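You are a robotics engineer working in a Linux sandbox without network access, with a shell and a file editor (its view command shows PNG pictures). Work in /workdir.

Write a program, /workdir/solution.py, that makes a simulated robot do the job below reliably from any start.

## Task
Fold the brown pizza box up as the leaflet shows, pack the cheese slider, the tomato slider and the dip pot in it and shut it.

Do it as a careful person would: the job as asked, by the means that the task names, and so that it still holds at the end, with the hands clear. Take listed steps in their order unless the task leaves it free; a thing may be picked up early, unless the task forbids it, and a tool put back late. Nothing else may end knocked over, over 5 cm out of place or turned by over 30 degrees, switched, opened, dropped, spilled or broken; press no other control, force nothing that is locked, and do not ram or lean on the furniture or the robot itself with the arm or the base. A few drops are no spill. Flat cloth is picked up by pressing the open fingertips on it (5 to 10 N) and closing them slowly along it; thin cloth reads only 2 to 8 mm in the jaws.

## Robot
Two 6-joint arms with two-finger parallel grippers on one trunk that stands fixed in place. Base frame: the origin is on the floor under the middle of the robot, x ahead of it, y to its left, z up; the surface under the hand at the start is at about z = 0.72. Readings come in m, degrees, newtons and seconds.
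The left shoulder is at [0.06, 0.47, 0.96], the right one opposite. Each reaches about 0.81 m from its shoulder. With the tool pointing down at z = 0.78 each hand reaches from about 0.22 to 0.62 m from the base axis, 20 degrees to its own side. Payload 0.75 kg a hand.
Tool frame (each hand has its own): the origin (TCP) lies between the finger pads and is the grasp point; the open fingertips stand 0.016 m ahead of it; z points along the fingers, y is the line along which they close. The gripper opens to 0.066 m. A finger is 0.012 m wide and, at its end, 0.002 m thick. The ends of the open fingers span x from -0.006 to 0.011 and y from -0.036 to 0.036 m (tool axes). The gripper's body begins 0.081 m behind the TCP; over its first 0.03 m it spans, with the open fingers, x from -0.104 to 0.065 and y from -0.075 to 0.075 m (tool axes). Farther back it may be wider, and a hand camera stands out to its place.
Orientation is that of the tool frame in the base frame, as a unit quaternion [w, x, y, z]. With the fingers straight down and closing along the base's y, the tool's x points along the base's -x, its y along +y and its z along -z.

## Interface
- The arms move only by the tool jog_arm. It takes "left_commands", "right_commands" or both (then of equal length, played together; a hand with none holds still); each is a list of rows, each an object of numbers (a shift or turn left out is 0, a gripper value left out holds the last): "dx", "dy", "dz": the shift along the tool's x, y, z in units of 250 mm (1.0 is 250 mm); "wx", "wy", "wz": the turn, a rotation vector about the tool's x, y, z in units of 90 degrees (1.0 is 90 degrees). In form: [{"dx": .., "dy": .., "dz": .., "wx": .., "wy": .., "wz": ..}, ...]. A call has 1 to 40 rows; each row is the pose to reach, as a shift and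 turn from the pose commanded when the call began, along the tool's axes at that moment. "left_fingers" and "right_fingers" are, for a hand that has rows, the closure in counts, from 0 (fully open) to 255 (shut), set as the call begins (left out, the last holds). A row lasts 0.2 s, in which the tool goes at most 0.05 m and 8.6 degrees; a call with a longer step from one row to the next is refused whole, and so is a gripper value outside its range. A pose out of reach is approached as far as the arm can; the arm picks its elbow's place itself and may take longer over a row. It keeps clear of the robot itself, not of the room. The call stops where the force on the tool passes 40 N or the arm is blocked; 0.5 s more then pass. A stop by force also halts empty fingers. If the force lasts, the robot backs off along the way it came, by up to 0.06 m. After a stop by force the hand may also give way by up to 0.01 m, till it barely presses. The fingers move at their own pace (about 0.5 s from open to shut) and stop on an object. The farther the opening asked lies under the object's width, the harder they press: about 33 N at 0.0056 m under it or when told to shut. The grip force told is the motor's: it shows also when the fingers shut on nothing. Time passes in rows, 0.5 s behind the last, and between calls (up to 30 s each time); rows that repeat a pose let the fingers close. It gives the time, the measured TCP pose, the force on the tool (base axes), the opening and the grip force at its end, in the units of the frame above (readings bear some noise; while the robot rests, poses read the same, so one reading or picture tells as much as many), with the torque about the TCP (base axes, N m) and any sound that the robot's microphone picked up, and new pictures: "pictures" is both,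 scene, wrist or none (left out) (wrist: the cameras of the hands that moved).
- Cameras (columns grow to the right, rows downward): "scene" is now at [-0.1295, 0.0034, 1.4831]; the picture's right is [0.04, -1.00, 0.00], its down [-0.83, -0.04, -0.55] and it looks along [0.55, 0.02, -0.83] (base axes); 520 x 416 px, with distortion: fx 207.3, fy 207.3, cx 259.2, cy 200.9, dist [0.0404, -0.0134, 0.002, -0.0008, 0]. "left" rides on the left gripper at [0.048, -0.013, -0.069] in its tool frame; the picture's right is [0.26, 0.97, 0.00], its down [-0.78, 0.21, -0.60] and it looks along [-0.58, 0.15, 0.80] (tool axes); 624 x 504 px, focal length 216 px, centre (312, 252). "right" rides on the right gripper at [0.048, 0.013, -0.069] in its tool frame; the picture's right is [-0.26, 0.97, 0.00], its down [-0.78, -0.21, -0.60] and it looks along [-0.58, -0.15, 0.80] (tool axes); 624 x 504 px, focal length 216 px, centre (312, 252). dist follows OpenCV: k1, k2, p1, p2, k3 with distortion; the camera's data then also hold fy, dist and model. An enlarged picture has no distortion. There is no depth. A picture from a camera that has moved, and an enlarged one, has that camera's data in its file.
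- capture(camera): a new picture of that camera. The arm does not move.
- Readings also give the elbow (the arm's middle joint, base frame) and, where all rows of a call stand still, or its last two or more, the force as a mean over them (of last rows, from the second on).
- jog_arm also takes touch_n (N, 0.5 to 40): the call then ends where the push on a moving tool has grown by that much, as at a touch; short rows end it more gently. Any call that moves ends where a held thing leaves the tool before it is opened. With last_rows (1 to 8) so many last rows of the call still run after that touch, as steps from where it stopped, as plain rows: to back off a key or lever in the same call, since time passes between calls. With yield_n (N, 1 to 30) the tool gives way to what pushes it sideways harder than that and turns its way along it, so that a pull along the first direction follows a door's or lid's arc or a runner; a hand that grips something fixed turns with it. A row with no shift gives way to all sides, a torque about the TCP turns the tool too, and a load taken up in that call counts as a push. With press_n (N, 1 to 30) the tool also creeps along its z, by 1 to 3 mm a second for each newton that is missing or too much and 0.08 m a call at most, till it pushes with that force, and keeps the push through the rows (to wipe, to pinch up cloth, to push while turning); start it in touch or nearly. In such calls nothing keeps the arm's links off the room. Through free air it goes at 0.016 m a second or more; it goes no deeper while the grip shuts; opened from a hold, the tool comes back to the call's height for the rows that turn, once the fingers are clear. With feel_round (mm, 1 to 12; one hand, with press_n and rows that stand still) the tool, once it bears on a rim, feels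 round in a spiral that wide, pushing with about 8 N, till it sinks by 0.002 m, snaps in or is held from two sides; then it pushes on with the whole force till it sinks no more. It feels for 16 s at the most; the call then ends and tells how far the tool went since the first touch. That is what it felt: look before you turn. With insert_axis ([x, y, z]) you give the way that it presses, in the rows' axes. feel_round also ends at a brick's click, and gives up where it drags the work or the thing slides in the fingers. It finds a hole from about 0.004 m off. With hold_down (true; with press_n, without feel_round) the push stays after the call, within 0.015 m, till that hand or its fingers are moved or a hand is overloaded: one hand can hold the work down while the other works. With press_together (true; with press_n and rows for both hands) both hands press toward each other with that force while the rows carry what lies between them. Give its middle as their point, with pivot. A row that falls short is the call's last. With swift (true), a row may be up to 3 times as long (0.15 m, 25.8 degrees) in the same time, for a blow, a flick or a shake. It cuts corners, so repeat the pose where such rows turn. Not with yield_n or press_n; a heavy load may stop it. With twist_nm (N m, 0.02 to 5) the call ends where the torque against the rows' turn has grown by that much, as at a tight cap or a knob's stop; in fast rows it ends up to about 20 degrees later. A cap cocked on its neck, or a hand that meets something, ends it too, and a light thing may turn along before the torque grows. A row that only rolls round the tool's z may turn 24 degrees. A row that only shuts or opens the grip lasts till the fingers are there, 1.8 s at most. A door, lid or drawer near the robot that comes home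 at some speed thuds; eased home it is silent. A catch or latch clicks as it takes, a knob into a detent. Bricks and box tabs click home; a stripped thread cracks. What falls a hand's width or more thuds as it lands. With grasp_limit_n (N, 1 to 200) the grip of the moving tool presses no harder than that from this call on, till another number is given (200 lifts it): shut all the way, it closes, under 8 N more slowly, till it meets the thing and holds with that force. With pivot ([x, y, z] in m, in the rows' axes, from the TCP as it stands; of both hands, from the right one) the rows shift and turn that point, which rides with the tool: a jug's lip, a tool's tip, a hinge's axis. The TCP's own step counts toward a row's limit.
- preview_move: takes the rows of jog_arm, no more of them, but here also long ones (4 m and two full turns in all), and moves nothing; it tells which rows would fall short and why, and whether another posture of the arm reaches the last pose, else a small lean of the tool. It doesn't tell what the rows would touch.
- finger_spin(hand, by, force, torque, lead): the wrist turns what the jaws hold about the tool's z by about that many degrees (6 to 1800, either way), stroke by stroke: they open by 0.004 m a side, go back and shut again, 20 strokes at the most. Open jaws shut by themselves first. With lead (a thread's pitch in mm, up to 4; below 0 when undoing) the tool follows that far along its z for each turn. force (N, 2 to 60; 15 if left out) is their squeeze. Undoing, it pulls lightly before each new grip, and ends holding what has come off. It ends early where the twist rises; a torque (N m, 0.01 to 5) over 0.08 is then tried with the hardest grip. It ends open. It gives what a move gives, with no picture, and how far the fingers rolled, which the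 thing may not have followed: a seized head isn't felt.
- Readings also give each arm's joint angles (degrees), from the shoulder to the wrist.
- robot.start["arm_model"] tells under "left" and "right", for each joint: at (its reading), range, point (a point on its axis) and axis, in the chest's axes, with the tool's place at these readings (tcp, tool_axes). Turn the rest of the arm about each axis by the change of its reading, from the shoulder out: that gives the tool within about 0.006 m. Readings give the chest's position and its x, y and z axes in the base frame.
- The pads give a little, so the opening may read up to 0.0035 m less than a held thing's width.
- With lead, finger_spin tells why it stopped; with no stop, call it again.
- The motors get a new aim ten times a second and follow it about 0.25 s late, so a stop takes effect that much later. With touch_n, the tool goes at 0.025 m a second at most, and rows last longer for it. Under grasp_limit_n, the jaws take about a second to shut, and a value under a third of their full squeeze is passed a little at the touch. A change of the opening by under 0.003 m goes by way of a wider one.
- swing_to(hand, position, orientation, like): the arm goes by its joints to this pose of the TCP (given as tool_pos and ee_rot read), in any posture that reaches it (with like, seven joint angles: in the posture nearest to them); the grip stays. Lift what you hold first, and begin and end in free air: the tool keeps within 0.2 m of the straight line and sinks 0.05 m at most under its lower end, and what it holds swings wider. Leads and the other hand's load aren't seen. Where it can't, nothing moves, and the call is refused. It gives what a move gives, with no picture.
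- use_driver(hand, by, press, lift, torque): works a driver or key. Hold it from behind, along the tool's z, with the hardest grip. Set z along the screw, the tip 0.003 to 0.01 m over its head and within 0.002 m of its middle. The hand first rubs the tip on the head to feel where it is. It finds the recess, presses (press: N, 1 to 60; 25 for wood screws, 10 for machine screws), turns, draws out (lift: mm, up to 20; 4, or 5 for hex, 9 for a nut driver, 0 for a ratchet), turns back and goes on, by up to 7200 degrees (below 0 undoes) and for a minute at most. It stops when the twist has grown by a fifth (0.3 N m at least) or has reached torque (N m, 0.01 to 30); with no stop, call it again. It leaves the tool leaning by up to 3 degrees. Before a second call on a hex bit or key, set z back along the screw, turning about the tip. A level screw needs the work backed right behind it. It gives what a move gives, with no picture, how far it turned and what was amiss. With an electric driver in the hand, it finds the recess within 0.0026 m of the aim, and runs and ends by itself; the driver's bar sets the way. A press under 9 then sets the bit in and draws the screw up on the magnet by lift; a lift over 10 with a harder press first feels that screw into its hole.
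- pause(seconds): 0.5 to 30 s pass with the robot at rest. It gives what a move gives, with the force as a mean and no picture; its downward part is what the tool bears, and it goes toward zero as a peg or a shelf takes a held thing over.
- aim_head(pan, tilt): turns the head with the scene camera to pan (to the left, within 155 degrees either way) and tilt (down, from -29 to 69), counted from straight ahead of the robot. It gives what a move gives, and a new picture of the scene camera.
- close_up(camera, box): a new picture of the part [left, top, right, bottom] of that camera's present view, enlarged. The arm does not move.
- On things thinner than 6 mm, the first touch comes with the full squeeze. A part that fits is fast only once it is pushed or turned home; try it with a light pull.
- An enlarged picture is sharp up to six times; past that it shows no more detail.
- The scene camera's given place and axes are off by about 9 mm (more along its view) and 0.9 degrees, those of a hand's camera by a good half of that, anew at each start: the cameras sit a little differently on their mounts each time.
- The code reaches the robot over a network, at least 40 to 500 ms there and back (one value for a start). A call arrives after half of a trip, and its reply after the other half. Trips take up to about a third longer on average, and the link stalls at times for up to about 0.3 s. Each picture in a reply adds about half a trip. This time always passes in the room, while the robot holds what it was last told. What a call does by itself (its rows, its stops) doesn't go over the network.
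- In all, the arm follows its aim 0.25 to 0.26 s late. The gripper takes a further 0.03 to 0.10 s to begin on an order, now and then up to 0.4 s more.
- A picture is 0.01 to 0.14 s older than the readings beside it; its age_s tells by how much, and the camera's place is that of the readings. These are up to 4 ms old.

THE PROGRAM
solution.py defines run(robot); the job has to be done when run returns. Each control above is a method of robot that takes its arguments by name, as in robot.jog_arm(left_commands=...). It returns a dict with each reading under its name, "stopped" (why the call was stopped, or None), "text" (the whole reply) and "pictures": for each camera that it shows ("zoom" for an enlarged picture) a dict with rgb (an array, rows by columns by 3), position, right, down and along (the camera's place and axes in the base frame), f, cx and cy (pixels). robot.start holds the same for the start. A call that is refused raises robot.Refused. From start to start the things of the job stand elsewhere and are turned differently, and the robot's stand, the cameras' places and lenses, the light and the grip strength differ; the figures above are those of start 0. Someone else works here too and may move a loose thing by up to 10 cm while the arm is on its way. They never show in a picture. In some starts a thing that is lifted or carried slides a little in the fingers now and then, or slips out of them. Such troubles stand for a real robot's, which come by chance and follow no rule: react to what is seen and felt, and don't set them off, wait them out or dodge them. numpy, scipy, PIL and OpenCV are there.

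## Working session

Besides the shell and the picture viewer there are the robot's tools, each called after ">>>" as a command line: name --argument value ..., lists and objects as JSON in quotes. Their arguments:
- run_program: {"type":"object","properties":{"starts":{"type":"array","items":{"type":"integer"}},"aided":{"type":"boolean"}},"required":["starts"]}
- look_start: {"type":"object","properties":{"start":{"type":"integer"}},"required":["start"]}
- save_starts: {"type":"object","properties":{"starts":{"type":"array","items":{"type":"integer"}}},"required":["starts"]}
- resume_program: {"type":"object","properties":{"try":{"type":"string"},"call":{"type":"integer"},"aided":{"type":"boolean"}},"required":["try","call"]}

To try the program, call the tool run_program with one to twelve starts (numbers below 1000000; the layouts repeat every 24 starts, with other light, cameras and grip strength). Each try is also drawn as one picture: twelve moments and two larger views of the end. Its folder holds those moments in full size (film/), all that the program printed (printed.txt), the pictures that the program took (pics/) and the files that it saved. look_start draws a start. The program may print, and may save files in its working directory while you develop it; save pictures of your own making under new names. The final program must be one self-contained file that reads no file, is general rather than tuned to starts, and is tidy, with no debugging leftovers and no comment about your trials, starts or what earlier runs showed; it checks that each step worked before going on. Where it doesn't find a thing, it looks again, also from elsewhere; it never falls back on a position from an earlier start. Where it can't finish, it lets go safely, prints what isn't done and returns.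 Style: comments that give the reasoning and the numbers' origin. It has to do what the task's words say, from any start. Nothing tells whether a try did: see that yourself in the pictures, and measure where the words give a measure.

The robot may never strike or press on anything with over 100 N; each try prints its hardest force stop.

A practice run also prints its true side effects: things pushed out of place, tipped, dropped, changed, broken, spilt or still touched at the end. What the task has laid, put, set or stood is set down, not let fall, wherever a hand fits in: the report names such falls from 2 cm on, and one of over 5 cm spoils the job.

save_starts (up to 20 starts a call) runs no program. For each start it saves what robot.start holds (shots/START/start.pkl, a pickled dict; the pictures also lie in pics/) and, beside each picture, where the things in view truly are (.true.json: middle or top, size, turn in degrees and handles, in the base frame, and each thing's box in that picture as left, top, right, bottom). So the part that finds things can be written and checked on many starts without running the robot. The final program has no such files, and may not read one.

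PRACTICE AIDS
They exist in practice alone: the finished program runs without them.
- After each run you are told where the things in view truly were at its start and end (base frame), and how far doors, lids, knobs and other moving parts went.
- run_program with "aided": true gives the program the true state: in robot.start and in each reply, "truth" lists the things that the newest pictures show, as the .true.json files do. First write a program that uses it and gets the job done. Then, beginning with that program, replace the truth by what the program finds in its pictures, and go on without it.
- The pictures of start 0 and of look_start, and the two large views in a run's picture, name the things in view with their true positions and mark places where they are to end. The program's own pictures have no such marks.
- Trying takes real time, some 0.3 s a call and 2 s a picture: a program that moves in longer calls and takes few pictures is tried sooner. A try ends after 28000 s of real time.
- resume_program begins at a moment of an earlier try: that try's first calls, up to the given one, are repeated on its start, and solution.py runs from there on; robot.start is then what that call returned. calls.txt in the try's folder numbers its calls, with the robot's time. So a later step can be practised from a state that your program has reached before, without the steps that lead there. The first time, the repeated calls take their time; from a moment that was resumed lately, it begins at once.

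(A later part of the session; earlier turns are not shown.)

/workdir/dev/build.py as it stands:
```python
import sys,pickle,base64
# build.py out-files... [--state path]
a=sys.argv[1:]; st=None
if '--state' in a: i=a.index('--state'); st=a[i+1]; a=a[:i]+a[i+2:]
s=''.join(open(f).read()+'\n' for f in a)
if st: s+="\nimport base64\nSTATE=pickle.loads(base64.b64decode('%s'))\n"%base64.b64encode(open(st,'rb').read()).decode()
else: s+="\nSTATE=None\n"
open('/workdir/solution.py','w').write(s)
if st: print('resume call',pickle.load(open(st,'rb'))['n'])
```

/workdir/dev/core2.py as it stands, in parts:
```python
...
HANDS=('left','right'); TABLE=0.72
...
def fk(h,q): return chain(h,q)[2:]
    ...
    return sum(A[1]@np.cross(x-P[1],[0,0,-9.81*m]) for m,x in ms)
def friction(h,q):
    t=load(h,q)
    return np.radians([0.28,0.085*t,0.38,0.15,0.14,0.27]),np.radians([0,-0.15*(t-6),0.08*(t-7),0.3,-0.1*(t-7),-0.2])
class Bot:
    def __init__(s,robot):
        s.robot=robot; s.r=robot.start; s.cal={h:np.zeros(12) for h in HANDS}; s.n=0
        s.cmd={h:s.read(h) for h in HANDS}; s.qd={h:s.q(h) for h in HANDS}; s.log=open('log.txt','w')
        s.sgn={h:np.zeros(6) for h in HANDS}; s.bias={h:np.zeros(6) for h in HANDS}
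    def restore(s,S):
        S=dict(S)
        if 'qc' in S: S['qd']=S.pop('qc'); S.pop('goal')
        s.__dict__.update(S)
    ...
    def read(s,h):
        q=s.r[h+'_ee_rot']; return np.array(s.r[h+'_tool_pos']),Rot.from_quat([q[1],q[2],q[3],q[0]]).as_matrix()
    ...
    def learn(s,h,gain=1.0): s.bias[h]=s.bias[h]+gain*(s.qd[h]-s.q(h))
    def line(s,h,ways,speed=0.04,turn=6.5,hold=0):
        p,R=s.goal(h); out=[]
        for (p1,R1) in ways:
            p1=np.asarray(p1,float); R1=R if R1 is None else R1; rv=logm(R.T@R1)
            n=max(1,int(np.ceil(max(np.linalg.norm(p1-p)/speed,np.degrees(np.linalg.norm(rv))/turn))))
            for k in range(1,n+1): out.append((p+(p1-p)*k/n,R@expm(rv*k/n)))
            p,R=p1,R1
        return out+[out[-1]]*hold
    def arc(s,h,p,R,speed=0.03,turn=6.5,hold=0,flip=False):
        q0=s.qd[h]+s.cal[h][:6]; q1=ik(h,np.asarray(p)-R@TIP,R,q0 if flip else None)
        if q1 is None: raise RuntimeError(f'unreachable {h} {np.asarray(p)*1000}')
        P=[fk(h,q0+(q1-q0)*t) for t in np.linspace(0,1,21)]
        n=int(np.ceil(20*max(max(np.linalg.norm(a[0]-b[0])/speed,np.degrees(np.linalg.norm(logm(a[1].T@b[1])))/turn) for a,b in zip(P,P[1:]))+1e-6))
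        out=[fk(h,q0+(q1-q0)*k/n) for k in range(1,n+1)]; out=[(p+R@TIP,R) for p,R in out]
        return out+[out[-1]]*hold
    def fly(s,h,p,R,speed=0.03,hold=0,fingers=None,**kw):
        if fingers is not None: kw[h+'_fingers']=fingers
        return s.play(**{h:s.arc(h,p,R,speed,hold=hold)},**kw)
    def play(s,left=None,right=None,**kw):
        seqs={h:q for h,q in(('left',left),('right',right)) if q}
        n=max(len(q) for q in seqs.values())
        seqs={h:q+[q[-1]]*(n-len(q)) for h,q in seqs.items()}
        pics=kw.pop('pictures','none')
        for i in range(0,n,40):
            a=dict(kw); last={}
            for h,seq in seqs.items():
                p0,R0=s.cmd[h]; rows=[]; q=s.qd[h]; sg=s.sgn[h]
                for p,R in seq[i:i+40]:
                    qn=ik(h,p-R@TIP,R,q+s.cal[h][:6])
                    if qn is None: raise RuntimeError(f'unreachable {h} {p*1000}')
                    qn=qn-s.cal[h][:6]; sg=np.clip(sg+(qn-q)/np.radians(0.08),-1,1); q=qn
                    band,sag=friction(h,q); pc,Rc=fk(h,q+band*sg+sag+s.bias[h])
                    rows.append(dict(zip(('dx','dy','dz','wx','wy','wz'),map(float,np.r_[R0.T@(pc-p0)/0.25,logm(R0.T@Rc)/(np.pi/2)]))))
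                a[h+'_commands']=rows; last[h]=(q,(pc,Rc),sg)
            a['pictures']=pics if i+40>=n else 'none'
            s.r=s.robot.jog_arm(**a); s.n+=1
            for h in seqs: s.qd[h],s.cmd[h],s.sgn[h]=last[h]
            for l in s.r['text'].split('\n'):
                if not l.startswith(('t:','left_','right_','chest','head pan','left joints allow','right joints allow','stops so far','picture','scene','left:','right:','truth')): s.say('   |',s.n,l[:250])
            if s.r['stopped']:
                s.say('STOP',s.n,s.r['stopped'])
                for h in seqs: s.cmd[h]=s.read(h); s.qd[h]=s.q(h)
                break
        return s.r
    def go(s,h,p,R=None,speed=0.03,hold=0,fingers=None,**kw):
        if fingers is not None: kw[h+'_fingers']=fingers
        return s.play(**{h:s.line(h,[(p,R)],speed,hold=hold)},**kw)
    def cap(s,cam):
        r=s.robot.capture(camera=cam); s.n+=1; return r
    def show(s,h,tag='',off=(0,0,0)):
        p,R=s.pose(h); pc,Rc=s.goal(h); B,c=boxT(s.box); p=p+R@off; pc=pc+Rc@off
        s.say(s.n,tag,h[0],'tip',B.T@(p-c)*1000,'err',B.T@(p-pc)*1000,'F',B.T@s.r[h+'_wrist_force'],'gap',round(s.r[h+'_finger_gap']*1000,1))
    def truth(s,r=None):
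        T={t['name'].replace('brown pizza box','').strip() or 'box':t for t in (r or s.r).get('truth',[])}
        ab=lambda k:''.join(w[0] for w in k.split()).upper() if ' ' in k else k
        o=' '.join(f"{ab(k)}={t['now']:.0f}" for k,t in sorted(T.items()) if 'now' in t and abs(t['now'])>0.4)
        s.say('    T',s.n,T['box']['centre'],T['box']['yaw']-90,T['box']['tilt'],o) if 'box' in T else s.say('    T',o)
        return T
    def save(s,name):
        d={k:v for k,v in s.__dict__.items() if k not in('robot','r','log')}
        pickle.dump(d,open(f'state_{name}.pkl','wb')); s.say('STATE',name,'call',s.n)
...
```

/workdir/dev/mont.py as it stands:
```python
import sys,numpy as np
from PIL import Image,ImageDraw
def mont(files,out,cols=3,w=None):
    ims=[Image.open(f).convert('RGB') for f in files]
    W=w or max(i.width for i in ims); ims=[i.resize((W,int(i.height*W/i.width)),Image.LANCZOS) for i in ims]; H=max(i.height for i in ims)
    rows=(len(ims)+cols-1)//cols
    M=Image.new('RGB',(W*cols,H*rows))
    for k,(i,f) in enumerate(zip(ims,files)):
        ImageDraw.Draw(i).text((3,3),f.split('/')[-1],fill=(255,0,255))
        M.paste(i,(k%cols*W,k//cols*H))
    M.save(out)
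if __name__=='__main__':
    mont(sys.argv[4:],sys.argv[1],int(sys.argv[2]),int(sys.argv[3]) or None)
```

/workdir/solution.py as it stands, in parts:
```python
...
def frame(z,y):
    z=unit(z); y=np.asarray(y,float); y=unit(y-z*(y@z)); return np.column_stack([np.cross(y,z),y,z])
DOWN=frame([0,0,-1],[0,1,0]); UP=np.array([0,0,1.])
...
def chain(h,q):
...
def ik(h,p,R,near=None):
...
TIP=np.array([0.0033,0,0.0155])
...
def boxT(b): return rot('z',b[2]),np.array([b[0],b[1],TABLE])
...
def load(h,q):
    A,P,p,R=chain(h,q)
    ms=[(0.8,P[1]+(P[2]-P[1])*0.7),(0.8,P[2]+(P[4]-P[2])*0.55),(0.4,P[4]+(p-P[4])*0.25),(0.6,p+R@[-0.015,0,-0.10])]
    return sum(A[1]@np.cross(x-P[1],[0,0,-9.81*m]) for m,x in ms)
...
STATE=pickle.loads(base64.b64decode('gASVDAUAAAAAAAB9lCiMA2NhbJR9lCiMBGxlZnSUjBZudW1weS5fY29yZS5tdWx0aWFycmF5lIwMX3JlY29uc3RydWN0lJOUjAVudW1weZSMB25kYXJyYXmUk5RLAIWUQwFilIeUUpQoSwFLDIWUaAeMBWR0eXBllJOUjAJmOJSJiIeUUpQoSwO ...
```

>>> resume_program --try "011_start5" --call 17 --aided true

```text
start 5: the program ran to its end; ended at 171 s after 34 calls; force stops 0; side effects: slider box is still touched; picture: runs/014_start5/film.png
truly, at the start (base frame, m): brown pizza box middle [0.385, -0.107, 0.721], turned 133.0 degrees; cheese slider middle [0.586, 0.17, 0.745], turned 40.0 degrees; brown pizza box inside top [0.383, -0.108, 0.723], turned 133.0 degrees; tomato slider middle [0.53, 0.238, 0.745], turned 80.0 degrees; dip pot middle [0.642, 0.103, 0.738], turned 40.0 degrees; brown pizza box left side middle [0.47, -0.197, 0.721], turned to 0.0 degrees (shut 90.0, open 0.0); brown pizza box back wall middle [0.298, -0.189, 0.721], turned to -0.0 degrees (shut 90.0, open 0.0); brown pizza box left back ear middle [0.384, -0.278, 0.721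], turned to 0.0 degrees (shut 90.0, open 0.0); brown pizza box front wall middle [0.472, -0.025, 0.721], turned to -0.0 degrees (shut 90.0, open 0.0); brown pizza box right side middle [0.3, -0.017, 0.721], turned to 0.0 degrees (shut 90.0, open 0.0); brown pizza box left front ear middle [0.555, -0.117, 0.721], turned to -0.0 degrees (shut 90.0, open 0.0); brown pizza box right back ear middle [0.214, -0.097, 0.721], turned to 0.0 degrees (shut 90.0, open 0.0); brown pizza box wall top middle [0.494, -0.004, 0.721], turned to -0.0 degrees (shut 90.0, open 0.0); brown pizza box lid middle [0.215, -0.267, 0.721], turned to 0.0 degrees (shut 90.0, open 0.0); brown pizza box inner wall middle [0.516, 0.017, 0.721], turned to -0.0 degrees (shut 90.0, open 0.0); brown pizza box right front ear middle [0.385, 0.064, 0.721], turned to -0.0 degrees (shut 90.0, open 0.0)
truly, at the end (base frame, m): brown pizza box middle [0.399, -0.11, 0.721], turned 133.0 degrees; cheese slider middle [0.586, 0.17, 0.745], turned 40.0 degrees; brown pizza box inside top [0.397, -0.111, 0.723], turned 133.0 degrees; tomato slider middle [0.53, 0.238, 0.745], turned 80.0 degrees; dip pot middle [0.642, 0.103, 0.738], turned 40.0 degrees; brown pizza box right side middle [0.314, -0.019, 0.722], turned to 0.2 degrees (shut 90.0, open 0.0); brown pizza box left side middle [0.483, -0.201, 0.722], turned to 0.1 degrees (shut 90.0, open 0.0); brown pizza box front wall middle [0.486, -0.029, 0.721], turned to -0.0 degrees (shut 90.0, open 0.0); brown pizza box back wall middle [0.311, -0.191, 0.721], turned to 0.0 degrees (shut 90.0, open 0.0); brown pizza box right back ear middle [0.228, -0.099, 0.722], turned to 0.0 degrees (shut 90.0, open 0.0); brown pizza box right front ear middle [0.401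, 0.061, 0.722], turned to -0.0 degrees (shut 90.0, open 0.0); brown pizza box wall top middle [0.509, -0.008, 0.721], turned to 0.0 degrees (shut 90.0, open 0.0); brown pizza box left front ear middle [0.569, -0.121, 0.722], turned to -0.0 degrees (shut 90.0, open 0.0); brown pizza box left back ear middle [0.396, -0.281, 0.722], turned to 0.1 degrees (shut 90.0, open 0.0); brown pizza box inner wall middle [0.531, 0.012, 0.722], turned to 0.0 degrees (shut 90.0, open 0.0); brown pizza box lid middle [0.227, -0.268, 0.721], turned to -0.0 degrees (shut 90.0, open 0.0)
truly, parts that move: brown pizza box left side turns from 90 (shut) to 0 (open) degrees: 0 at the start, 0 to 0.1 on the way, 0.1 at the end; brown pizza box back wall turns from 90 (shut) to 0 (open) degrees: -0 at the start, -0 to -0 on the way, 0 at the end; brown pizza box left back ear turns from 90 (shut) to 0 (open) degrees: 0 at the start, 0 to 0.1 on the way, 0.1 at the end; brown pizza box front wall turns from 90 (shut) to 0 (open) degrees: -0 at the start, -0 to 0.1 on the way, -0 at the end; brown pizza box right side turns from 90 (shut) to 0 (open) degrees: 0 at the start, 0 to 0.2 on the way, 0.2 at the end; brown pizza box left front ear turns from 90 (shut) to 0 (open) degrees: -0 at the start, -0 to -0 on the way, -0 at the end; brown pizza box right back ear turns from 90 (shut) to 0 (open) degrees: 0 at the start, 0 to 0 on the way, 0 at the end; brown pizza box wall top turns from 90 (shut) to 0 (open) degrees: -0 at the start, -0 to -0 on the way, 0 at the end
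```

```bash
cd /workdir; d=$(ls -d runs/*|tail -1); echo $d; cat $d/log.txt | cut -c1-220; ls $d/pics | grep png | tr '\n' ' '
```

```text
runs/014_start5
18  r tip [ 1.7  0.3 25.7] err [1.7 0.3 0.7] F [ 0.2 -0.1  1.1] gap 0.0
19  r tip [ 0.5 -0.4  9.8] err [ 0.5 -0.4 -0.2] F [-3.8  0.6  2.5] gap 0.0
20  r tip [ 3.7 -0.3  6.2] err [ 3.7 -0.3 10.2] F [-8.9 -0.5 13.5] gap 0.0
22  l tip [  2.6 161.8  13.3] err [ 2.6  1.8 -1.7] F [1.1 3.7 1. ] gap 24.1
23 160,6 l tip [ -1.4 158.1   6.5] err [-1.4 -1.9  0.5] F [1.7 3.  2.3] gap 24.1
24 160,-1 l tip [ -1.3 158.2   0.8] err [-1.3 -1.8  1.8] F [1.7 4.8 4.8] gap 24.3
25 154,-1 l tip [ -1.6 153.7   0.9] err [-1.6 -0.3  1.9] F [1.3 8.8 6.1] gap 24.5
26 150,-1 l tip [ -1.7 151.3   0.6] err [-1.7  1.3  1.6] F [1.1 9.2 7. ] gap 24.5
27 147,-1 l tip [ -1.8 150.5   0.5] err [-1.8  3.5  1.5] F [ 3.2 14.2 10.5] gap 25.3
29 a=4 l tip [ -1.5 150.4   0.6] err [-1.5  3.4 -3. ] F [-1.1  0.6 -3.6] gap 24.7
    T 29 [0.388, -0.105, 0.721] 43.0 0 
30 a=10 l tip [  1.7 146.7   8.2] err [ 1.7  0.2 -0.6] F [ 0.3 -0.4 -2.5] gap 24.1
    T 30 [0.388, -0.105, 0.721] 43.0 0 
31 a=20 l tip [  1.2 141.9  18.5] err [ 1.2 -2.6  1.1] F [ 0.2  0.1 -3.6] gap 24.1
    T 31 [0.388, -0.105, 0.721] 43.0 0 
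32 a=30 l tip [  1.1 139.2  25.3] err [ 1.1 -1.8 -0.2] F [-0.9 -0.2 -2.2] gap 24.1
    T 32 [0.388, -0.105, 0.721] 43.0 0 
33 a=40 l tip [  0.6 134.9  32.9] err [ 0.6 -1.2  0.1] F [-0.9  0.1 -2.7] gap 24.1
    T 33 [0.388, -0.105, 0.721] 43.0 0 
STATE up call 34
35 off l tip [  1.  157.8  25.1] err [ 1.  -2.2  0.1] F [-1.9 -5.6 -3. ] gap 24.1
    T 35 [0.388, -0.104, 0.721] 43.0 0 
    T 37 [0.388, -0.104, 0.721] 43.0 0 
38 top 70 l tip [  1.4 110.1  39.9] err [ 1.4 -2.1 -0.6] F [0.9 4.6 0.6] gap 24.1
    T 38 [0.388, -0.104, 0.721] 43.0 0 
39 back 25 l tip [  0.9 132.2  19.5] err [ 0.9 -3.   1.6] F [ 0.5 -0.7  1. ] gap 24.1
    T 39 [0.388, -0.104, 0.721] 43.0 0 
40 top 90 l tip [ 0.8 96.8 42.8] err [ 0.8 -1.2 -0.7] F [1.2 5.6 2. ] gap 24.1
    T 40 [0.388, -0.104, 0.721] 43.0 0 
41 back 40 l tip [  0.7 127.9  27.1] err [ 0.7 -1.7 -0.3] F [-1.7 -5.7 -3. ] gap 24.1
    T 41 [0.389, -0.104, 0.721] 43.0 0 
42 top 110 l tip [ 0.6 83.5 42.4] err [0.6 0.  0.9] F [ 3.4 11.4  3.1] gap 24.1
    T 42 [0.39, -0.105, 0.721] 43.0 0 
43 back 55 l tip [  1.4 119.5  35.3] err [ 1.4 -2.3  0.2] F [-1.5 -5.3 -2.5] gap 24.1
    T 43 [0.39, -0.105, 0.721] 43.0 0 
44 top 125 l tip [-2.3 77.3 33.7] err [-2.3  3.6 -3. ] F [ 3.2 14.8  2.8] gap 24.1
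    T 44 [0.394, -0.107, 0.721] 43.0 0 
45 back 70 l tip [  0.8 109.5  41.4] err [ 0.8 -2.8  1. ] F [-2.3 -5.4 -2.4] gap 24.1
    T 45 [0.394, -0.107, 0.721] 43.0 0 
46 top 140 l tip [-3.4 67.7 28.7] err [-3.4  2.4 -1. ] F [ 4.2 19.8  4.3] gap 24.1
    T 46 [0.399, -0.111, 0.721] 43.0 0 
47 back 80 l tip [  0.7 101.3  43.1] err [ 0.7 -4.   0.5] F [-0.7 -6.4 -2. ] gap 24.1
    T 47 [0.399, -0.111, 0.721] 43.0 0 
    T 49 [0.399, -0.11, 0.721] 43.0 0 
043_left.png 044_scene.png 045_scene.png 046_scene.png 047_scene.png 048_scene.png 049_left.png 050_scene.png 052_scene.png 053_scene.png 054_scene.png 055_scene.png 056_scene.png 057_scene.png 058_scene.png 059_scene.png 060_scene.png 061_scene.png 062_scene.png 065_scene.png 066_left.png 067_right.png 
```

```bash
cd /workdir; d=runs/014_start5; python3 dev/mont.py v/m.png 3 500 $d/pics/043_left.png $d/pics/049_left.png $d/pics/061_scene.png; cat dev/stiff.py
```

```text
import sys; sys.path.insert(0,'/workdir/dev')
from cal2 import *
for run in ['008_start5','008_start15']:
  D=pickle.load(open(f'runs/{run}/cal.pkl','rb'))
  for h in('right','left'):
    L=[];T=[];G=[]
    for o in D:
        if o['h']!=h: continue
        q=ik(h,o['p'],o['R'],near=o['q']); qc=ik(h,*o['cmd'],near=q)
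        A,P,p,R=chain(h,q); tau=np.array([A[k]@(np.cross(p-P[k],o['F'])+o['M']) for k in range(6)])
        L.append(qc-q);T.append(tau);G.append(gtorque(h,q))
    L=np.array(L);T=np.array(T);G=np.array(G)
    print(run,h,'lag mean',np.degrees(L.mean(0)),'std',np.degrees(L.std(0)),'tau std',T.std(0),'mean',T.mean(0))
    for j in range(6):
        X=np.c_[T[:,j],G[:,j],np.ones(len(L))]; w=np.linalg.lstsq(X,L[:,j],rcond=None)[0]
        print('   j',j,'kp',round(-1/w[0],1),'grav',np.degrees(w[1:]),'res',np.degrees((X@w-L[:,j]).std()).round(2),'corr',np.corrcoef(L[:,j],T[:,j])[0,1].round(2))
```

View /workdir/v/m.png

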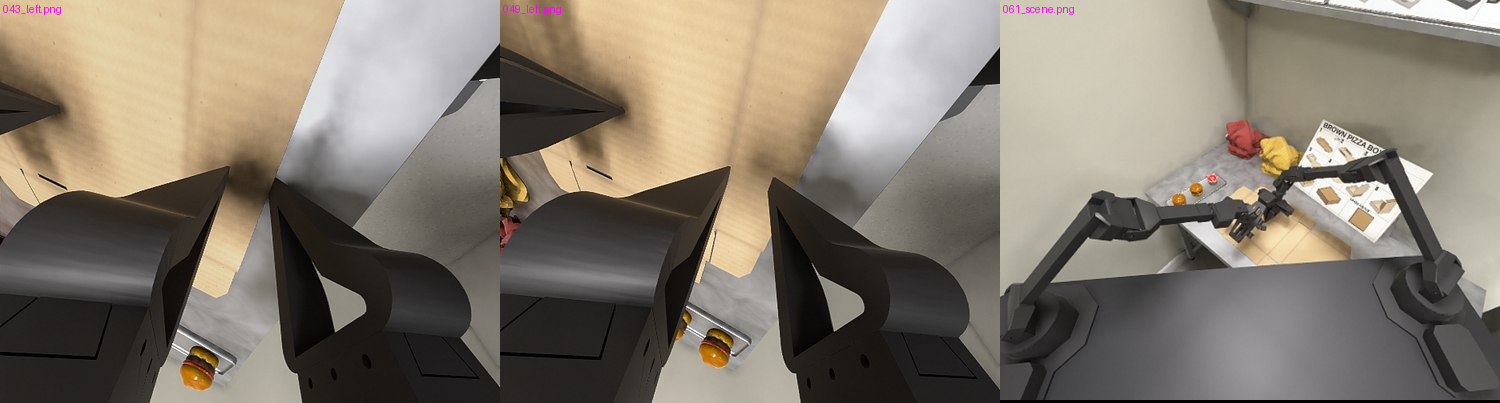

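```bash
cd /workdir; python3 dev/stiff.py
```

```text
008_start5 right lag mean [-0.06 -0.14 -0.06  0.34  0.01 -0.25] std [0.23 0.58 0.4  0.37 0.23 0.5 ] tau std [0.32 0.44 1.31 0.12 0.93 0.05] mean [-0.07  0.31  0.19  0.01  0.14 -0.  ]
   j 0 kp 334.4 grav [ 0.   -0.07] res 0.23 corr -0.24
   j 1 kp 937.1 grav [ 0.12 -1.07] res 0.55 corr -0.02
   j 2 kp 272.3 grav [-0.18  0.68] res 0.26 corr -0.75
   j 3 kp 56.1 grav [1.23 0.18] res 0.31 corr -0.32
   j 4 kp -1358.5 grav [ 0.47 -0.05] res 0.22 corr 0.1
   j 5 kp 9.1 grav [-2.29 -0.27] res 0.38 corr -0.65
008_start5 left lag mean [-0.01 -0.84  0.2  -0.71 -0.33  0.28] std [0.24 0.64 0.6  0.35 0.3  0.44] tau std [0.44 0.5  1.24 0.11 0.9  0.05] mean [-0.09  0.51  0.16  0.02  0.07 -0.  ]
   j 0 kp 1023.0 grav [ 0.   -0.01] res 0.24 corr -0.1
   j 1 kp 259.7 grav [-0.   -0.69] res 0.63 corr -0.17
   j 2 kp 372.4 grav [-0.05  0.44] res 0.57 corr -0.33
   j 3 kp 72.4 grav [ 0.12 -0.69] res 0.34 corr -0.25
   j 4 kp 866.8 grav [ 0.11 -0.36] res 0.29 corr -0.21
   j 5 kp 15.2 grav [-0.2   0.27] res 0.39 corr -0.43
008_start15 right lag mean [-0.02 -0.32  0.16  0.01 -0.03 -0.07] std [0.26 0.59 0.61 0.29 0.32 0.54] tau std [0.45 0.36 1.31 0.16 0.94 0.06] mean [-0.01  0.16 -0.21  0.01 -0.1   0.01]
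   j 0 kp 260.2 grav [ 0.   -0.02] res 0.24 corr -0.38
   j 1 kp 238.1 grav [ 0.06 -0.73] res 0.59 corr -0.09
   j 2 kp 671.5 grav [-0.29  1.29] res 0.59 corr -0.23
   j 3 kp 412.3 grav [ 0.88 -0.11] res 0.26 corr -0.12
   j 4 kp 582.8 grav [-0.12 -0.04] res 0.31 corr -0.27
   j 5 kp 9.3 grav [9.48 0.03] res 0.32 corr -0.73
008_start15 left lag mean [ 0.03 -0.47  0.11 -0.67 -0.28  0.34] std [0.22 0.67 0.66 0.34 0.41 0.49] tau std [0.55 0.62 1.42 0.11 1.1  0.05] mean [-0.11  0.43  0.4  -0.04  0.34 -0.01]
   j 0 kp 1371.2 grav [0.   0.03] res 0.22 corr -0.11
   j 1 kp 353.5 grav [ 0.2  -2.29] res 0.62 corr -0.18
   j 2 kp 393.3 grav [ 0.05 -0.06] res 0.63 corr -0.3
   j 3 kp -172.4 grav [ 0.46 -0.69] res 0.33 corr 0.09
   j 4 kp 562.5 grav [-1.07  0.06] res 0.36 corr -0.29
   j 5 kp 14.6 grav [-2.98  0.3 ] res 0.43 corr -0.38
```

```bash
cd /workdir; python3 - <<'E'
import sys; sys.path.insert(0,'/workdir')
from solution import *
np.set_printoptions(precision=3)
B,c=boxT(STATE['box']); W=lambda *p:c+B@np.array(p,float)/1000
def J(h,q,pt):
    A,P,p,R=chain(h,q); return np.cross(A,pt-P).T
R=B@DOWN; h='right'
q=ik(h,W(40,-20,-3)-R@TIP,R); q2=ik(h,W(40,-20,-13)-R@TIP,R)
print(np.degrees(q),np.degrees(q2-q)); Jm=J(h,q,W(40,-20,3))
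tau=Jm.T@(B@[6.9,0.7,-10.6]); print(tau,tau/(q2-q))
h='left'; g=np.radians(20); R=B@frame([0,-np.sin(g),-np.cos(g)],[0,1,0])
q=ik(h,W(0,140,0)-R@TIP,R); q2=ik(h,W(0,137.8,0)-R@TIP,R); Jm=J(h,q,W(0,150,0))
tau=Jm.T@(B@[-2.1,-5,-3.5]); print(np.degrees(q),np.degrees(q2-q),tau,tau/(q2-q))
for K in([43,265,227,10,37,10],[100,265,227,30,60,20]):
    C=B.T@Jm@np.diag(1/np.array(K))@Jm.T@B*1000; print(C); print(np.linalg.inv(C))
E
```

```text
[45.131 53.564 68.231  0.    58.204  2.431] [ 0.     1.194 -0.245  0.    -0.95   0.   ]
[ 0.214  3.96   0.125  0.072 -1.483  0.002] [    inf 190.005 -29.304     inf  89.493     inf]
[ -65.896   43.376   92.388   14.449   25.92  -120.593] [ 0.087  0.277 -0.606 -0.225  0.304  0.32 ] [-0.299  0.522 -1.309 -0.014 -0.897 -0.031] [-196.096  107.956  123.705    3.526 -168.962   -5.599]
[[ 6.973 -1.303 -0.368]
 [-1.303  2.4   -1.233]
 [-0.368 -1.233  1.443]]
[[0.203 0.243 0.26 ]
 [0.243 1.035 0.947]
 [0.26  0.947 1.569]]
[[ 3.04  -0.26  -0.375]
 [-0.26   1.67  -1.098]
 [-0.375 -1.098  1.4  ]]
[[0.391 0.267 0.314]
 [0.267 1.418 1.183]
 [0.314 1.183 1.725]]<stdin>:10: RuntimeWarning: divide by zero encountered in divide
```

```bash
cd /workdir; python3 - <<'E'
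s=open('dev/core2.py').read()
s=s.replace("s.bias={h:np.zeros(6) for h in HANDS}\n","s.bias={h:np.zeros(6) for h in HANDS}; s.rec=[]; s.qc=dict(s.qd); s.F={h:np.zeros(3) for h in HANDS}\n",1)
s=s.replace("if 'qc' in S: S['qd']=S.pop('qc'); S.pop('goal')","if 'qd' not in S: S['qd']=dict(S['qc']); S.pop('goal')")
s=s.replace("def play(s,left=None,right=None,**kw):","def play(s,left=None,right=None,force=None,**kw):")
s=s.replace("""                for p,R in seq[i:i+40]:
""","""                F0=s.F[h]; F1=np.asarray((force or {}).get(h,F0),float)
                for k,(p,R) in enumerate(seq[i:i+40]):
                    F=F0+(F1-F0)*min(1,(k+1)/min(3,len(seq)))
""")
s=s.replace("band,sag=friction(h,q); pc,Rc=fk(h,q+band*sg+sag+s.bias[h])","band,sag=friction(h,q); A,P,_,_=chain(h,q); qc=q+band*sg+sag+s.bias[h]+np.cross(A,p-P)@F/KP; pc,Rc=fk(h,qc)")
s=s.replace("last[h]=(q,(pc,Rc),sg)","last[h]=(q,(pc,Rc),sg,qc,F)").replace("s.qd[h],s.cmd[h],s.sgn[h]=last[h]","s.qd[h],s.cmd[h],s.sgn[h],s.qc[h],s.F[h]=last[h]")
s=s.replace("            for l in s.r['text']","            for h in seqs: s.rec.append((s.n,h,s.qd[h],s.qc[h],s.q(h),s.sgn[h],np.array(s.r[h+'_wrist_force']),np.array(s.r[h+'_moment'])))\n            pickle.dump(s.rec,open('rec.pkl','wb'))\n            for l in s.r['text']")
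s=s.replace("def friction(h,q):","KP=np.array([45,200,220,10,37,10.])\ndef friction(h,q):")
s=s.replace("if k not in('robot','r','log')","if k not in('robot','r','log','rec')")
s=s.replace("""        if fingers is not None: kw[h+'_fingers']=fingers
        return s.play(**{h:s.line""","""        if fingers is not None: kw[h+'_fingers']=fingers
        if 'F' in kw: kw['force']={h:kw.pop('F')}
        return s.play(**{h:s.line""")
open('dev/core2.py','w').write(s)
E
cat > dev/e6.py <<'E'
def run(robot):
    b=Bot(robot); b.restore(STATE)
    B,c=boxT(b.box); W=lambda *p:c+B@np.array(p,float)/1000
    Rr=B@frame([0,0.5,-0.87],[-1,0,0])
    b.fly('right',W(0,-30,25),Rr,hold=1); b.learn('right'); b.show('right')
    b.go('right',W(0,-30,5),hold=1,speed=0.005); b.show('right')
    b.go('right',W(0,-30,5),hold=3,F=[0,0,-18]); b.show('right')
    b.save('hold')
    for name,g,cnt,gap,N in(('V1',20,160,24.1,8),('V3',6,80,45,8),('V2',55,80,45,8)):
        g=np.radians(g); Rl=B@frame([0,-np.sin(g),-np.cos(g)],[0,1,0]); off=np.array([0,gap/2000,0])
        F=lambda v,z,u=0:W(u,v,z)-Rl@off
        A=lambda a,r=42:F(96.5+r*np.cos(np.radians(a))+1.5*np.sin(np.radians(a)),1.5+r*np.sin(np.radians(a))-1.5*np.cos(np.radians(a)))
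        b.play(left=b.arc('left',F(162,50),Rl,flip=name=='V2'),left_fingers=cnt)
        b.go('left',F(162,12),hold=1,speed=0.01); b.learn('left'); b.show('left',name,off)
        b.go('left',F(160,0),hold=1,speed=0.004,F=[0,0,-2]); b.show('left','down',off)
        b.go('left',F(151,0),hold=1,speed=0.003); b.show('left','edge',off)
        b.go('left',F(151,0),hold=3,F=B@[0,-N,-2],pictures='scene'); b.show('left','push',off); b.truth()
        for a in(3,8,20):
            b.go('left',A(a,54.5),hold=1,speed=0.002,F=B@[0,-N*(1 if a<10 else 0.5),1],pictures='scene'); b.show('left',f'a={a}',off); T=b.truth()
        b.cap('left')
        if T['right side']['now']>8: break
        b.go('left',F(162,40),F=[0,0,0])
    b.save('up')
E
python3 dev/build.py dev/core2.py dev/e6.py --state runs/011_start5/state_cal.pkl
```

```text
resume call 17
```

>>> resume_program --try "011_start5" --call 17 --aided true

```text
start 5: the program crashed; ended at 118 s after 26 calls; force stops 1, the hardest at 40 N; side effects: slider box is still touched; picture: runs/015_start5/film.png
truly, at the start (base frame, m): brown pizza box middle [0.385, -0.107, 0.721], turned 133.0 degrees; cheese slider middle [0.586, 0.17, 0.745], turned 40.0 degrees; brown pizza box inside top [0.383, -0.108, 0.723], turned 133.0 degrees; tomato slider middle [0.53, 0.238, 0.745], turned 80.0 degrees; dip pot middle [0.642, 0.103, 0.738], turned 40.0 degrees; brown pizza box left side middle [0.47, -0.197, 0.721], turned to 0.0 degrees (shut 90.0, open 0.0); brown pizza box back wall middle [0.298, -0.189, 0.721], turned to -0.0 degrees (shut 90.0, open 0.0); brown pizza box left back ear middle [0.384, -0.278, 0.721], turned to 0.0 degrees (shut 90.0, open 0.0); brown pizza box front wall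 middle [0.472, -0.025, 0.721], turned to -0.0 degrees (shut 90.0, open 0.0); brown pizza box right side middle [0.3, -0.017, 0.721], turned to 0.0 degrees (shut 90.0, open 0.0); brown pizza box left front ear middle [0.555, -0.117, 0.721], turned to -0.0 degrees (shut 90.0, open 0.0); brown pizza box right back ear middle [0.214, -0.097, 0.721], turned to 0.0 degrees (shut 90.0, open 0.0); brown pizza box wall top middle [0.494, -0.004, 0.721], turned to -0.0 degrees (shut 90.0, open 0.0); brown pizza box lid middle [0.215, -0.267, 0.721], turned to 0.0 degrees (shut 90.0, open 0.0); brown pizza box inner wall middle [0.516, 0.017, 0.721], turned to -0.0 degrees (shut 90.0, open 0.0); brown pizza box right front ear middle [0.385, 0.064, 0.721], turned to -0.0 degrees (shut 90.0, open 0.0)
truly, at the end (base frame, m): brown pizza box middle [0.39, -0.112, 0.721], turned 133.0 degrees; cheese slider middle [0.586, 0.17, 0.745], turned 40.0 degrees; brown pizza box inside top [0.389, -0.114, 0.723], turned 133.0 degrees; tomato slider middle [0.53, 0.238, 0.745], turned 80.0 degrees; dip pot middle [0.642, 0.103, 0.738], turned 40.0 degrees; brown pizza box right side middle [0.306, -0.021, 0.722], turned to 0.7 degrees (shut 90.0, open 0.0); brown pizza box right back ear middle [0.22, -0.101, 0.722], turned to 0.4 degrees (shut 90.0, open 0.0); brown pizza box left side middle [0.474, -0.204, 0.722], turned to 0.1 degrees (shut 90.0, open 0.0); brown pizza box front wall middle [0.478, -0.032, 0.722], turned to 0.3 degrees (shut 90.0, open 0.0); brown pizza box back wall middle [0.302, -0.193, 0.722], turned to 0.2 degrees (shut 90.0, open 0.0); brown pizza box left front ear middle [0.561, -0.124, 0.722], turned to 0.4 degrees (shut 90.0, open 0.0); brown pizza box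 left back ear middle [0.387, -0.283, 0.722], turned to 0.2 degrees (shut 90.0, open 0.0); brown pizza box wall top middle [0.501, -0.011, 0.722], turned to -0.0 degrees (shut 90.0, open 0.0); brown pizza box right front ear middle [0.393, 0.058, 0.722], turned to 0.3 degrees (shut 90.0, open 0.0); brown pizza box inner wall middle [0.523, 0.01, 0.722], turned to -0.0 degrees (shut 90.0, open 0.0); brown pizza box right lid wing middle [0.139, -0.189, 0.722], turned to -0.0 degrees (shut 90.0, open 0.0)
truly, parts that move: brown pizza box left side turns from 90 (shut) to 0 (open) degrees: 0 at the start, 0 to 0.1 on the way, 0.1 at the end; brown pizza box back wall turns from 90 (shut) to 0 (open) degrees: -0 at the start, -0 to 0.2 on the way, 0.2 at the end; brown pizza box left back ear turns from 90 (shut) to 0 (open) degrees: 0 at the start, 0 to 0.3 on the way, 0.2 at the end; brown pizza box front wall turns from 90 (shut) to 0 (open) degrees: -0 at the start, -0 to 0.3 on the way, 0.3 at the end; brown pizza box right side turns from 90 (shut) to 0 (open) degrees: 0 at the start, 0 to 4.9 on the way, 0.7 at the end; brown pizza box left front ear turns from 90 (shut) to 0 (open) degrees: -0 at the start, -0 to 0.4 on the way, 0.4 at the end; brown pizza box right back ear turns from 90 (shut) to 0 (open) degrees: 0 at the start, 0 to 0.4 on the way, 0.4 at the end; brown pizza box wall top turns from 90 (shut) to 0 (open) degrees: -0 at the start, -0 to -0 on the way, -0 at the end
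Traceback (most recent call last):
  File "solution.py", line 262, in run
    b.go('left',F(160,0),hold=1,speed=0.004,F=[0,0,-2]); b.show('left','down',off)
    ~~~~^^^^^^^^^^^^^^^^^^^^^^^^^^^^^^^^^^^^^^^^^^^^^^^
  File "solution.py", line 206, in go
    return s.play(**{h:s.line(h,[(p,R)],speed,hold=hold)},**kw)
           ~~~~~~^^^^^^^^^^^^^^^^^^^^^^^^^^^^^^^^^^^^^^^^^^^^^^
  File "solution.py", line 192, in play
    s.r=s.robot.jog_arm(**a); s.n+=1
        ~~~~~~~~~~~~~~~^^^^^
Refused: row 1 steps farther than a row can; nothing moved
```

```bash
cd /workdir; d=$(ls -d runs/*|tail -1); echo $d; cat $d/log.txt | cut -c1-220; ls $d/pics | grep png | tr '\n' ' '
```

```text
runs/015_start5
18  r tip [  1.4 -29.5  25.2] err [1.4 0.5 0.2] F [ 0.4 -0.2  1. ] gap 0.0
19  r tip [  1.2 -30.2   6.5] err [ 1.2 -0.2  1.5] F [-4.6  0.8  4.1] gap 0.0
20  r tip [  1.  -30.2   5.5] err [ 1.  -0.2  0.5] F [ 0.3  4.9 31.4] gap 0.0
STATE hold call 20
22 V1 l tip [  2.3 161.6  11.4] err [ 2.3 -0.4 -0.6] F [0.9 3.8 0.9] gap 24.1
23 down l tip [  0.1 162.6   0.7] err [0.1 2.6 0.7] F [ 1.9  9.  11.5] gap 24.9
24 edge l tip [  0.  161.5   0.9] err [ 0.  10.5  0.9] F [ 5.6 24.5 22.9] gap 26.0
25 push l tip [  1.  149.3   0.8] err [ 1.  -1.7  0.8] F [ 0.6 15.8  6.7] gap 25.8
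    T 25 [0.385, -0.107, 0.721] 43.0 0 
26 a=3 l tip [  1.7 147.7   1.6] err [ 1.7 -3.3 -1.3] F [-2.2  6.4 -4.4] gap 25.8
    T 26 [0.386, -0.108, 0.721] 43.0 0 RS=1
27 a=8 l tip [  2.1 147.    5.6] err [ 2.1 -3.6 -2. ] F [-2.7  8.2 -4.8] gap 25.8
    T 27 [0.387, -0.108, 0.721] 43.0 0 RS=5
28 a=20 l tip [  7.1 136.8  25.3] err [  7.1 -11.4   6.6] F [-1.1 -1.3 -2.5] gap 24.1
    T 28 [0.387, -0.108, 0.721] 43.0 0 
32 V3 l tip [  2.1 164.5   7.9] err [ 2.1  2.5 -4.1] F [1.8 3.7 1.6] gap 45.2
33 down l tip [  1.3 159.    0.2] err [ 1.3 -1.   0.2] F [2.5 6.1 2.6] gap 45.4
34 edge l tip [ -0.1 152.1   0.2] err [-0.1  1.1  0.2] F [1.5 7.3 4. ] gap 45.6
35 push l tip [  1.2 146.    0.5] err [ 1.2 -5.   0.5] F [ 0.6 18.   4. ] gap 46.9
    T 35 [0.387, -0.109, 0.721] 43.0 0 
36 a=3 l tip [  1.7 144.2   3. ] err [ 1.7 -6.8  0.2] F [-2.   4.5 -3.4] gap 46.9
    T 36 [0.389, -0.11, 0.721] 43.0 0 RS=3
   | 37 stopped in row 4 (right hand): the force on the tool passed its limit at 40 N (the readings are from after the stop); the commanded pose is now the measured one
STOP 37 stopped in row 4 (right hand): the force on the tool passed its limit at 40 N (the readings are from after the stop); the commanded pose is now the measured one
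37 a=8 l tip [  2.9 138.1  12.2] err [0. 0. 0.] F [0.5 0.5 1.4] gap 45.2
    T 37 [0.39, -0.113, 0.721] 43.0 0 RS=1
38 a=20 l tip [  3.3 136.7  24.3] err [  2.9 -11.3   6.7] F [-1.4 -6.4 -2.6] gap 45.2
    T 38 [0.39, -0.113, 0.721] 43.0 0 RS=1
   | 41 left hand out of reach, approached as far as the arm can: row 7 (row 7: the arm would meet the robot's body; short by 0.005 m and 5.0 degrees)
   | 42 left hand out of reach, approached as far as the arm can: row 1 (row 1: the arm would meet the robot's body; short by 0.017 m and 0.0 degrees)
42 V2 l tip [-62.2 154.5  30.2] err [-62.2  -7.5  18.2] F [-0.3 -4.  -3.3] gap 45.2
041_scene.png 042_scene.png 043_scene.png 044_scene.png 045_left.png 052_scene.png 053_scene.png 054_scene.png 055_scene.png 056_left.png 
```

```bash
cd /workdir; cat > dev/rec.py <<'E'
import sys; sys.path.insert(0,'/workdir')
from solution import *
np.set_printoptions(precision=2,suppress=True,linewidth=220)
for n,h,qd,qc,q,sg,F,M in pickle.load(open(sys.argv[1]+'/rec.pkl','rb')):
    A,P,p,R=chain(h,q); tau=-np.array([A[k]@(np.cross(p-P[k],F)+M) for k in range(6)])
    print(n,h[0],'lag',np.degrees(qc-q),'tau',tau,'sg',sg.round(0).astype(int),'M',M)
E
python3 dev/rec.py runs/015_start5
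```

```text
18 r lag [-0.25  0.46  0.19 -0.15  0.29  0.14] tau [ 0.11  0.49  0.29 -0.08 -0.01 -0.04] sg [-1  1  1  1 -1 -1] M [-0.04  0.05 -0.01]
19 r lag [-0.2   0.45 -0.22 -0.18 -0.05  0.04] tau [-0.44  0.88 -0.9  -0.   -1.09 -0.03] sg [-1  1 -1  1 -1 -1] M [-0.05  0.02 -0.01]
20 r lag [-1.61  3.11  1.59 -3.14 -1.17  0.13] tau [-2.32 14.77  6.33 -2.89 -1.82 -0.1 ] sg [-1  1 -1  1 -1 -1] M [ 0.07  0.27 -0.05]
21 l lag [-0.29  0.35 -0.41 -0.72 -0.81 -0.24] tau [-0.19 -0.35 -1.21  0.02 -0.64 -0.01] sg [-1  1 -1  1 -1 -1] M [ 0.01 -0.01 -0.01]
22 l lag [-0.27  0.19 -0.06 -0.78 -0.74  0.18] tau [ 0.14 -0.39 -1.35  0.03 -0.69 -0.06] sg [-1  1 -1  1 -1 -1] M [ 0.06 -0.03 -0.04]
23 l lag [ 0.14  0.83 -0.45 -1.16 -0.55  0.39] tau [ 0.45  3.6  -0.89  0.12 -1.22 -0.05] sg [ 0  1 -1  1 -1 -1] M [ 0.18  0.22 -0.06]
24 l lag [ 0.67  1.35 -1.07 -0.68 -1.67  0.38] tau [ 1.06  5.88 -4.32  0.41 -3.65 -0.13] sg [ 1  1 -1 -1  1  1] M [ 0.17  0.45 -0.2 ]
25 l lag [ 1.71  0.08 -0.91  0.38 -1.8  -0.25] tau [ 2.04 -0.24 -4.64  0.63 -2.57 -0.02] sg [ 1  1 -1 -1  1  1] M [ 0.32  0.3  -0.02]
26 l lag [ 1.64 -2.22 -0.81 -0.   -1.48  0.2 ] tau [ 2.   -3.63 -3.51  0.61 -1.17  0.02] sg [ 1 -1  0 -1  1  1] M [0.11 0.17 0.01]
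27 l lag [ 1.59 -2.3  -0.87 -0.06 -1.24  0.23] tau [ 2.53 -4.06 -4.15  0.7  -1.35  0.01] sg [ 1 -1  0 -1  1  1] M [ 0.04  0.1  -0.01]
28 l lag [ 0.08 -1.34 -0.29 -1.21 -0.09  0.75] tau [ 0.38 -0.96 -0.06  0.08  0.23  0.  ] sg [ 1 -1 -1 -1  1  1] M [-0.06 -0.01 -0.01]
30 l lag [-0.39 -1.27  0.6  -0.98 -0.07  0.12] tau [-0.01 -0.35  1.13 -0.2   0.75 -0.11] sg [-1 -1  1  0  1 -1] M [-0.02 -0.09 -0.1 ]
31 l lag [ 0.15  0.21 -0.33 -0.78  0.    0.63] tau [-0.12  0.11 -0.94 -0.07 -0.75 -0.01] sg [ 1  1 -1 -1  1  1] M [ 0.04 -0.04  0.  ]
32 l lag [ 0.02 -0.19  0.26 -0.45 -0.75 -0.03] tau [-0.28 -0.05 -1.11 -0.13 -0.8  -0.07] sg [ 1  1  0  1 -1 -1] M [ 0.02  0.01 -0.07]
33 l lag [-0.19  0.31 -0.52 -0.38 -0.08 -0.13] tau [-0.31 -0.13 -1.83 -0.06 -1.3  -0.07] sg [ 1  1 -1  1 -1 -1] M [ 0.01  0.08 -0.07]
34 l lag [ 0.07  0.24 -0.36 -0.66 -0.43  0.41] tau [ 0.29  0.45 -1.71  0.15 -1.46 -0.02] sg [ 1  1 -1  0  1  1] M [ 0.02  0.08 -0.02]
35 l lag [ 1.64 -0.49 -0.63  0.64 -2.15  0.18] tau [ 2.25 -1.94 -5.55  1.01 -3.6   0.09] sg [ 1  1 -1  0  1  1] M [0.17 0.3  0.09]
36 l lag [ 1.66 -2.67 -0.57  0.33 -1.86  0.19] tau [ 1.64 -3.01 -2.66  0.66 -1.14  0.02] sg [ 1 -1  0  0  1  1] M [0.28 0.26 0.03]
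37 l lag [ 1.44 -2.25 -0.67  0.03 -1.13  0.24] tau [-0.16  0.67  0.2  -0.13 -0.06 -0.03] sg [ 1 -1 -1 -1  1  1] M [ 0.   -0.08 -0.02]
38 l lag [-0.2  -1.69  0.31  0.14 -0.41 -0.37] tau [-0.14 -0.23  1.5  -0.12  1.11 -0.05] sg [-1 -1  1  1 -1 -1] M [ 0.06  0.04 -0.05]
40 l lag [ 0.02 -1.67  0.57  0.04 -0.34 -0.17] tau [ 0.03 -0.54  0.96 -0.12  0.89 -0.09] sg [-1 -1  1  1  1 -1] M [-0.03 -0.06 -0.09]
41 l lag [ -3.44  -5.34  17.6  -20.71 -36.81  18.61] tau [-0.85 -0.96  0.74 -0.05  0.41 -0.03] sg [-1 -1  1 -1 -1  1] M [ 0.03  0.06 -0.07]
42 l lag [ -3.44   2.67  15.18 -15.63 -40.83  12.35] tau [-0.68 -1.14  0.39 -0.03  0.26 -0.01] sg [-1  1 -1  1 -1 -1] M [ 0.05  0.02 -0.02]
```

```bash
cd /workdir; python3 - <<'E'
s=open('dev/core2.py').read()
s=s.replace("KP=np.array([45,200,220,10,37,10.])","KP=np.array([65,270,230,45,60,15.])")
s=s.replace("""                for k,(p,R) in enumerate(seq[i:i+40]):
                    F=F0+(F1-F0)*min(1,(k+1)/min(3,len(seq)))
""","""                for k,(p,R,*f) in enumerate(seq[i:i+40]):
                    F=np.asarray(f[0],float) if f else F0+(F1-F0)*min(1,(k+1)/min(3,len(seq)))
""")
open('dev/core2.py','w').write(s)
E
cat > dev/e6.py <<'E'
def run(robot):
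    b=Bot(robot); b.restore(STATE)
    B,c=boxT(b.box); W=lambda *p:c+B@np.array(p,float)/1000
    Rr=B@frame([0,0.5,-0.87],[-1,0,0])
    b.fly('right',W(0,-30,25),Rr,hold=1); b.learn('right'); b.show('right')
    b.go('right',W(0,-30,5.5),hold=1,speed=0.005); b.show('right')
    b.go('right',W(0,-30,5.5),hold=3,F=B@[0,4,-20]); b.show('right')
    g=np.radians(8); Rl=B@frame([0,-np.sin(g),-np.cos(g)],[0,1,0]); off=np.array([0,45/2000,0])
    F=lambda v,z,u=0:W(u,v,z)-Rl@off
    A=lambda a,r=42:F(96.5+r*np.cos(np.radians(a))+1.5*np.sin(np.radians(a)),1.5+r*np.sin(np.radians(a))-1.5*np.cos(np.radians(a)))
    b.play(left=b.arc('left',F(162,50),Rl),left_fingers=80)
    b.go('left',F(162,14),hold=1,speed=0.01); b.learn('left'); b.show('left','',off)
    b.go('left',F(158,0),hold=1,speed=0.004); b.show('left','down',off)
    b.go('left',F(151,0),hold=1,speed=0.003); b.show('left','edge',off)
    N=10
    b.go('left',F(151,0),hold=3,F=B@[0,-N,0],pictures='scene'); b.show('left','push',off); b.truth()
    b.save('push')
    cur=0
    for top in(4,8,14,22,32,45):
        rows=[(A(a,54.5),Rl,-N*B@[0,np.cos(np.radians(a)),np.sin(np.radians(a))]) for a in np.linspace(cur,top,5)[1:]]
        b.play(left=rows,pictures='scene'); b.show('left',f'a={top}',off); T=b.truth(); cur=top
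        if T['right side']['now']<top/2-2: return
    b.cap('left'); b.save('up')
    b.go('left',A(45,55),hold=2,F=[0,0,0],pictures='scene'); b.show('left',f'relax',off); b.truth()
    b.go('left',F(160,35),hold=1,speed=0.005,pictures='scene'); b.show('left',f'off',off); T=b.truth()
    if T['right side']['now']<5: return
    b.go('left',F(158,1.5),hold=1,speed=0.005); b.go('left',F(145,1.5),hold=1,speed=0.003); b.go('left',A(30),hold=1,speed=0.005,pictures='scene'); b.truth()
    cur=30
    for top,back in((70,25),(90,40),(110,55),(125,70)):
        b.play(left=b.line('left',[(A(a),None) for a in np.linspace(cur,top,8)],0.005,hold=1),pictures='scene'); b.show('left',f'top {top}',off); b.truth()
        b.play(left=b.line('left',[(A(a),None) for a in np.linspace(top,back,8)],0.005,hold=1),pictures='scene'); b.show('left',f'back {back}',off); b.truth(); cur=back
E
python3 dev/build.py dev/core2.py dev/e6.py --state runs/011_start5/state_cal.pkl
```

```text
resume call 17
```

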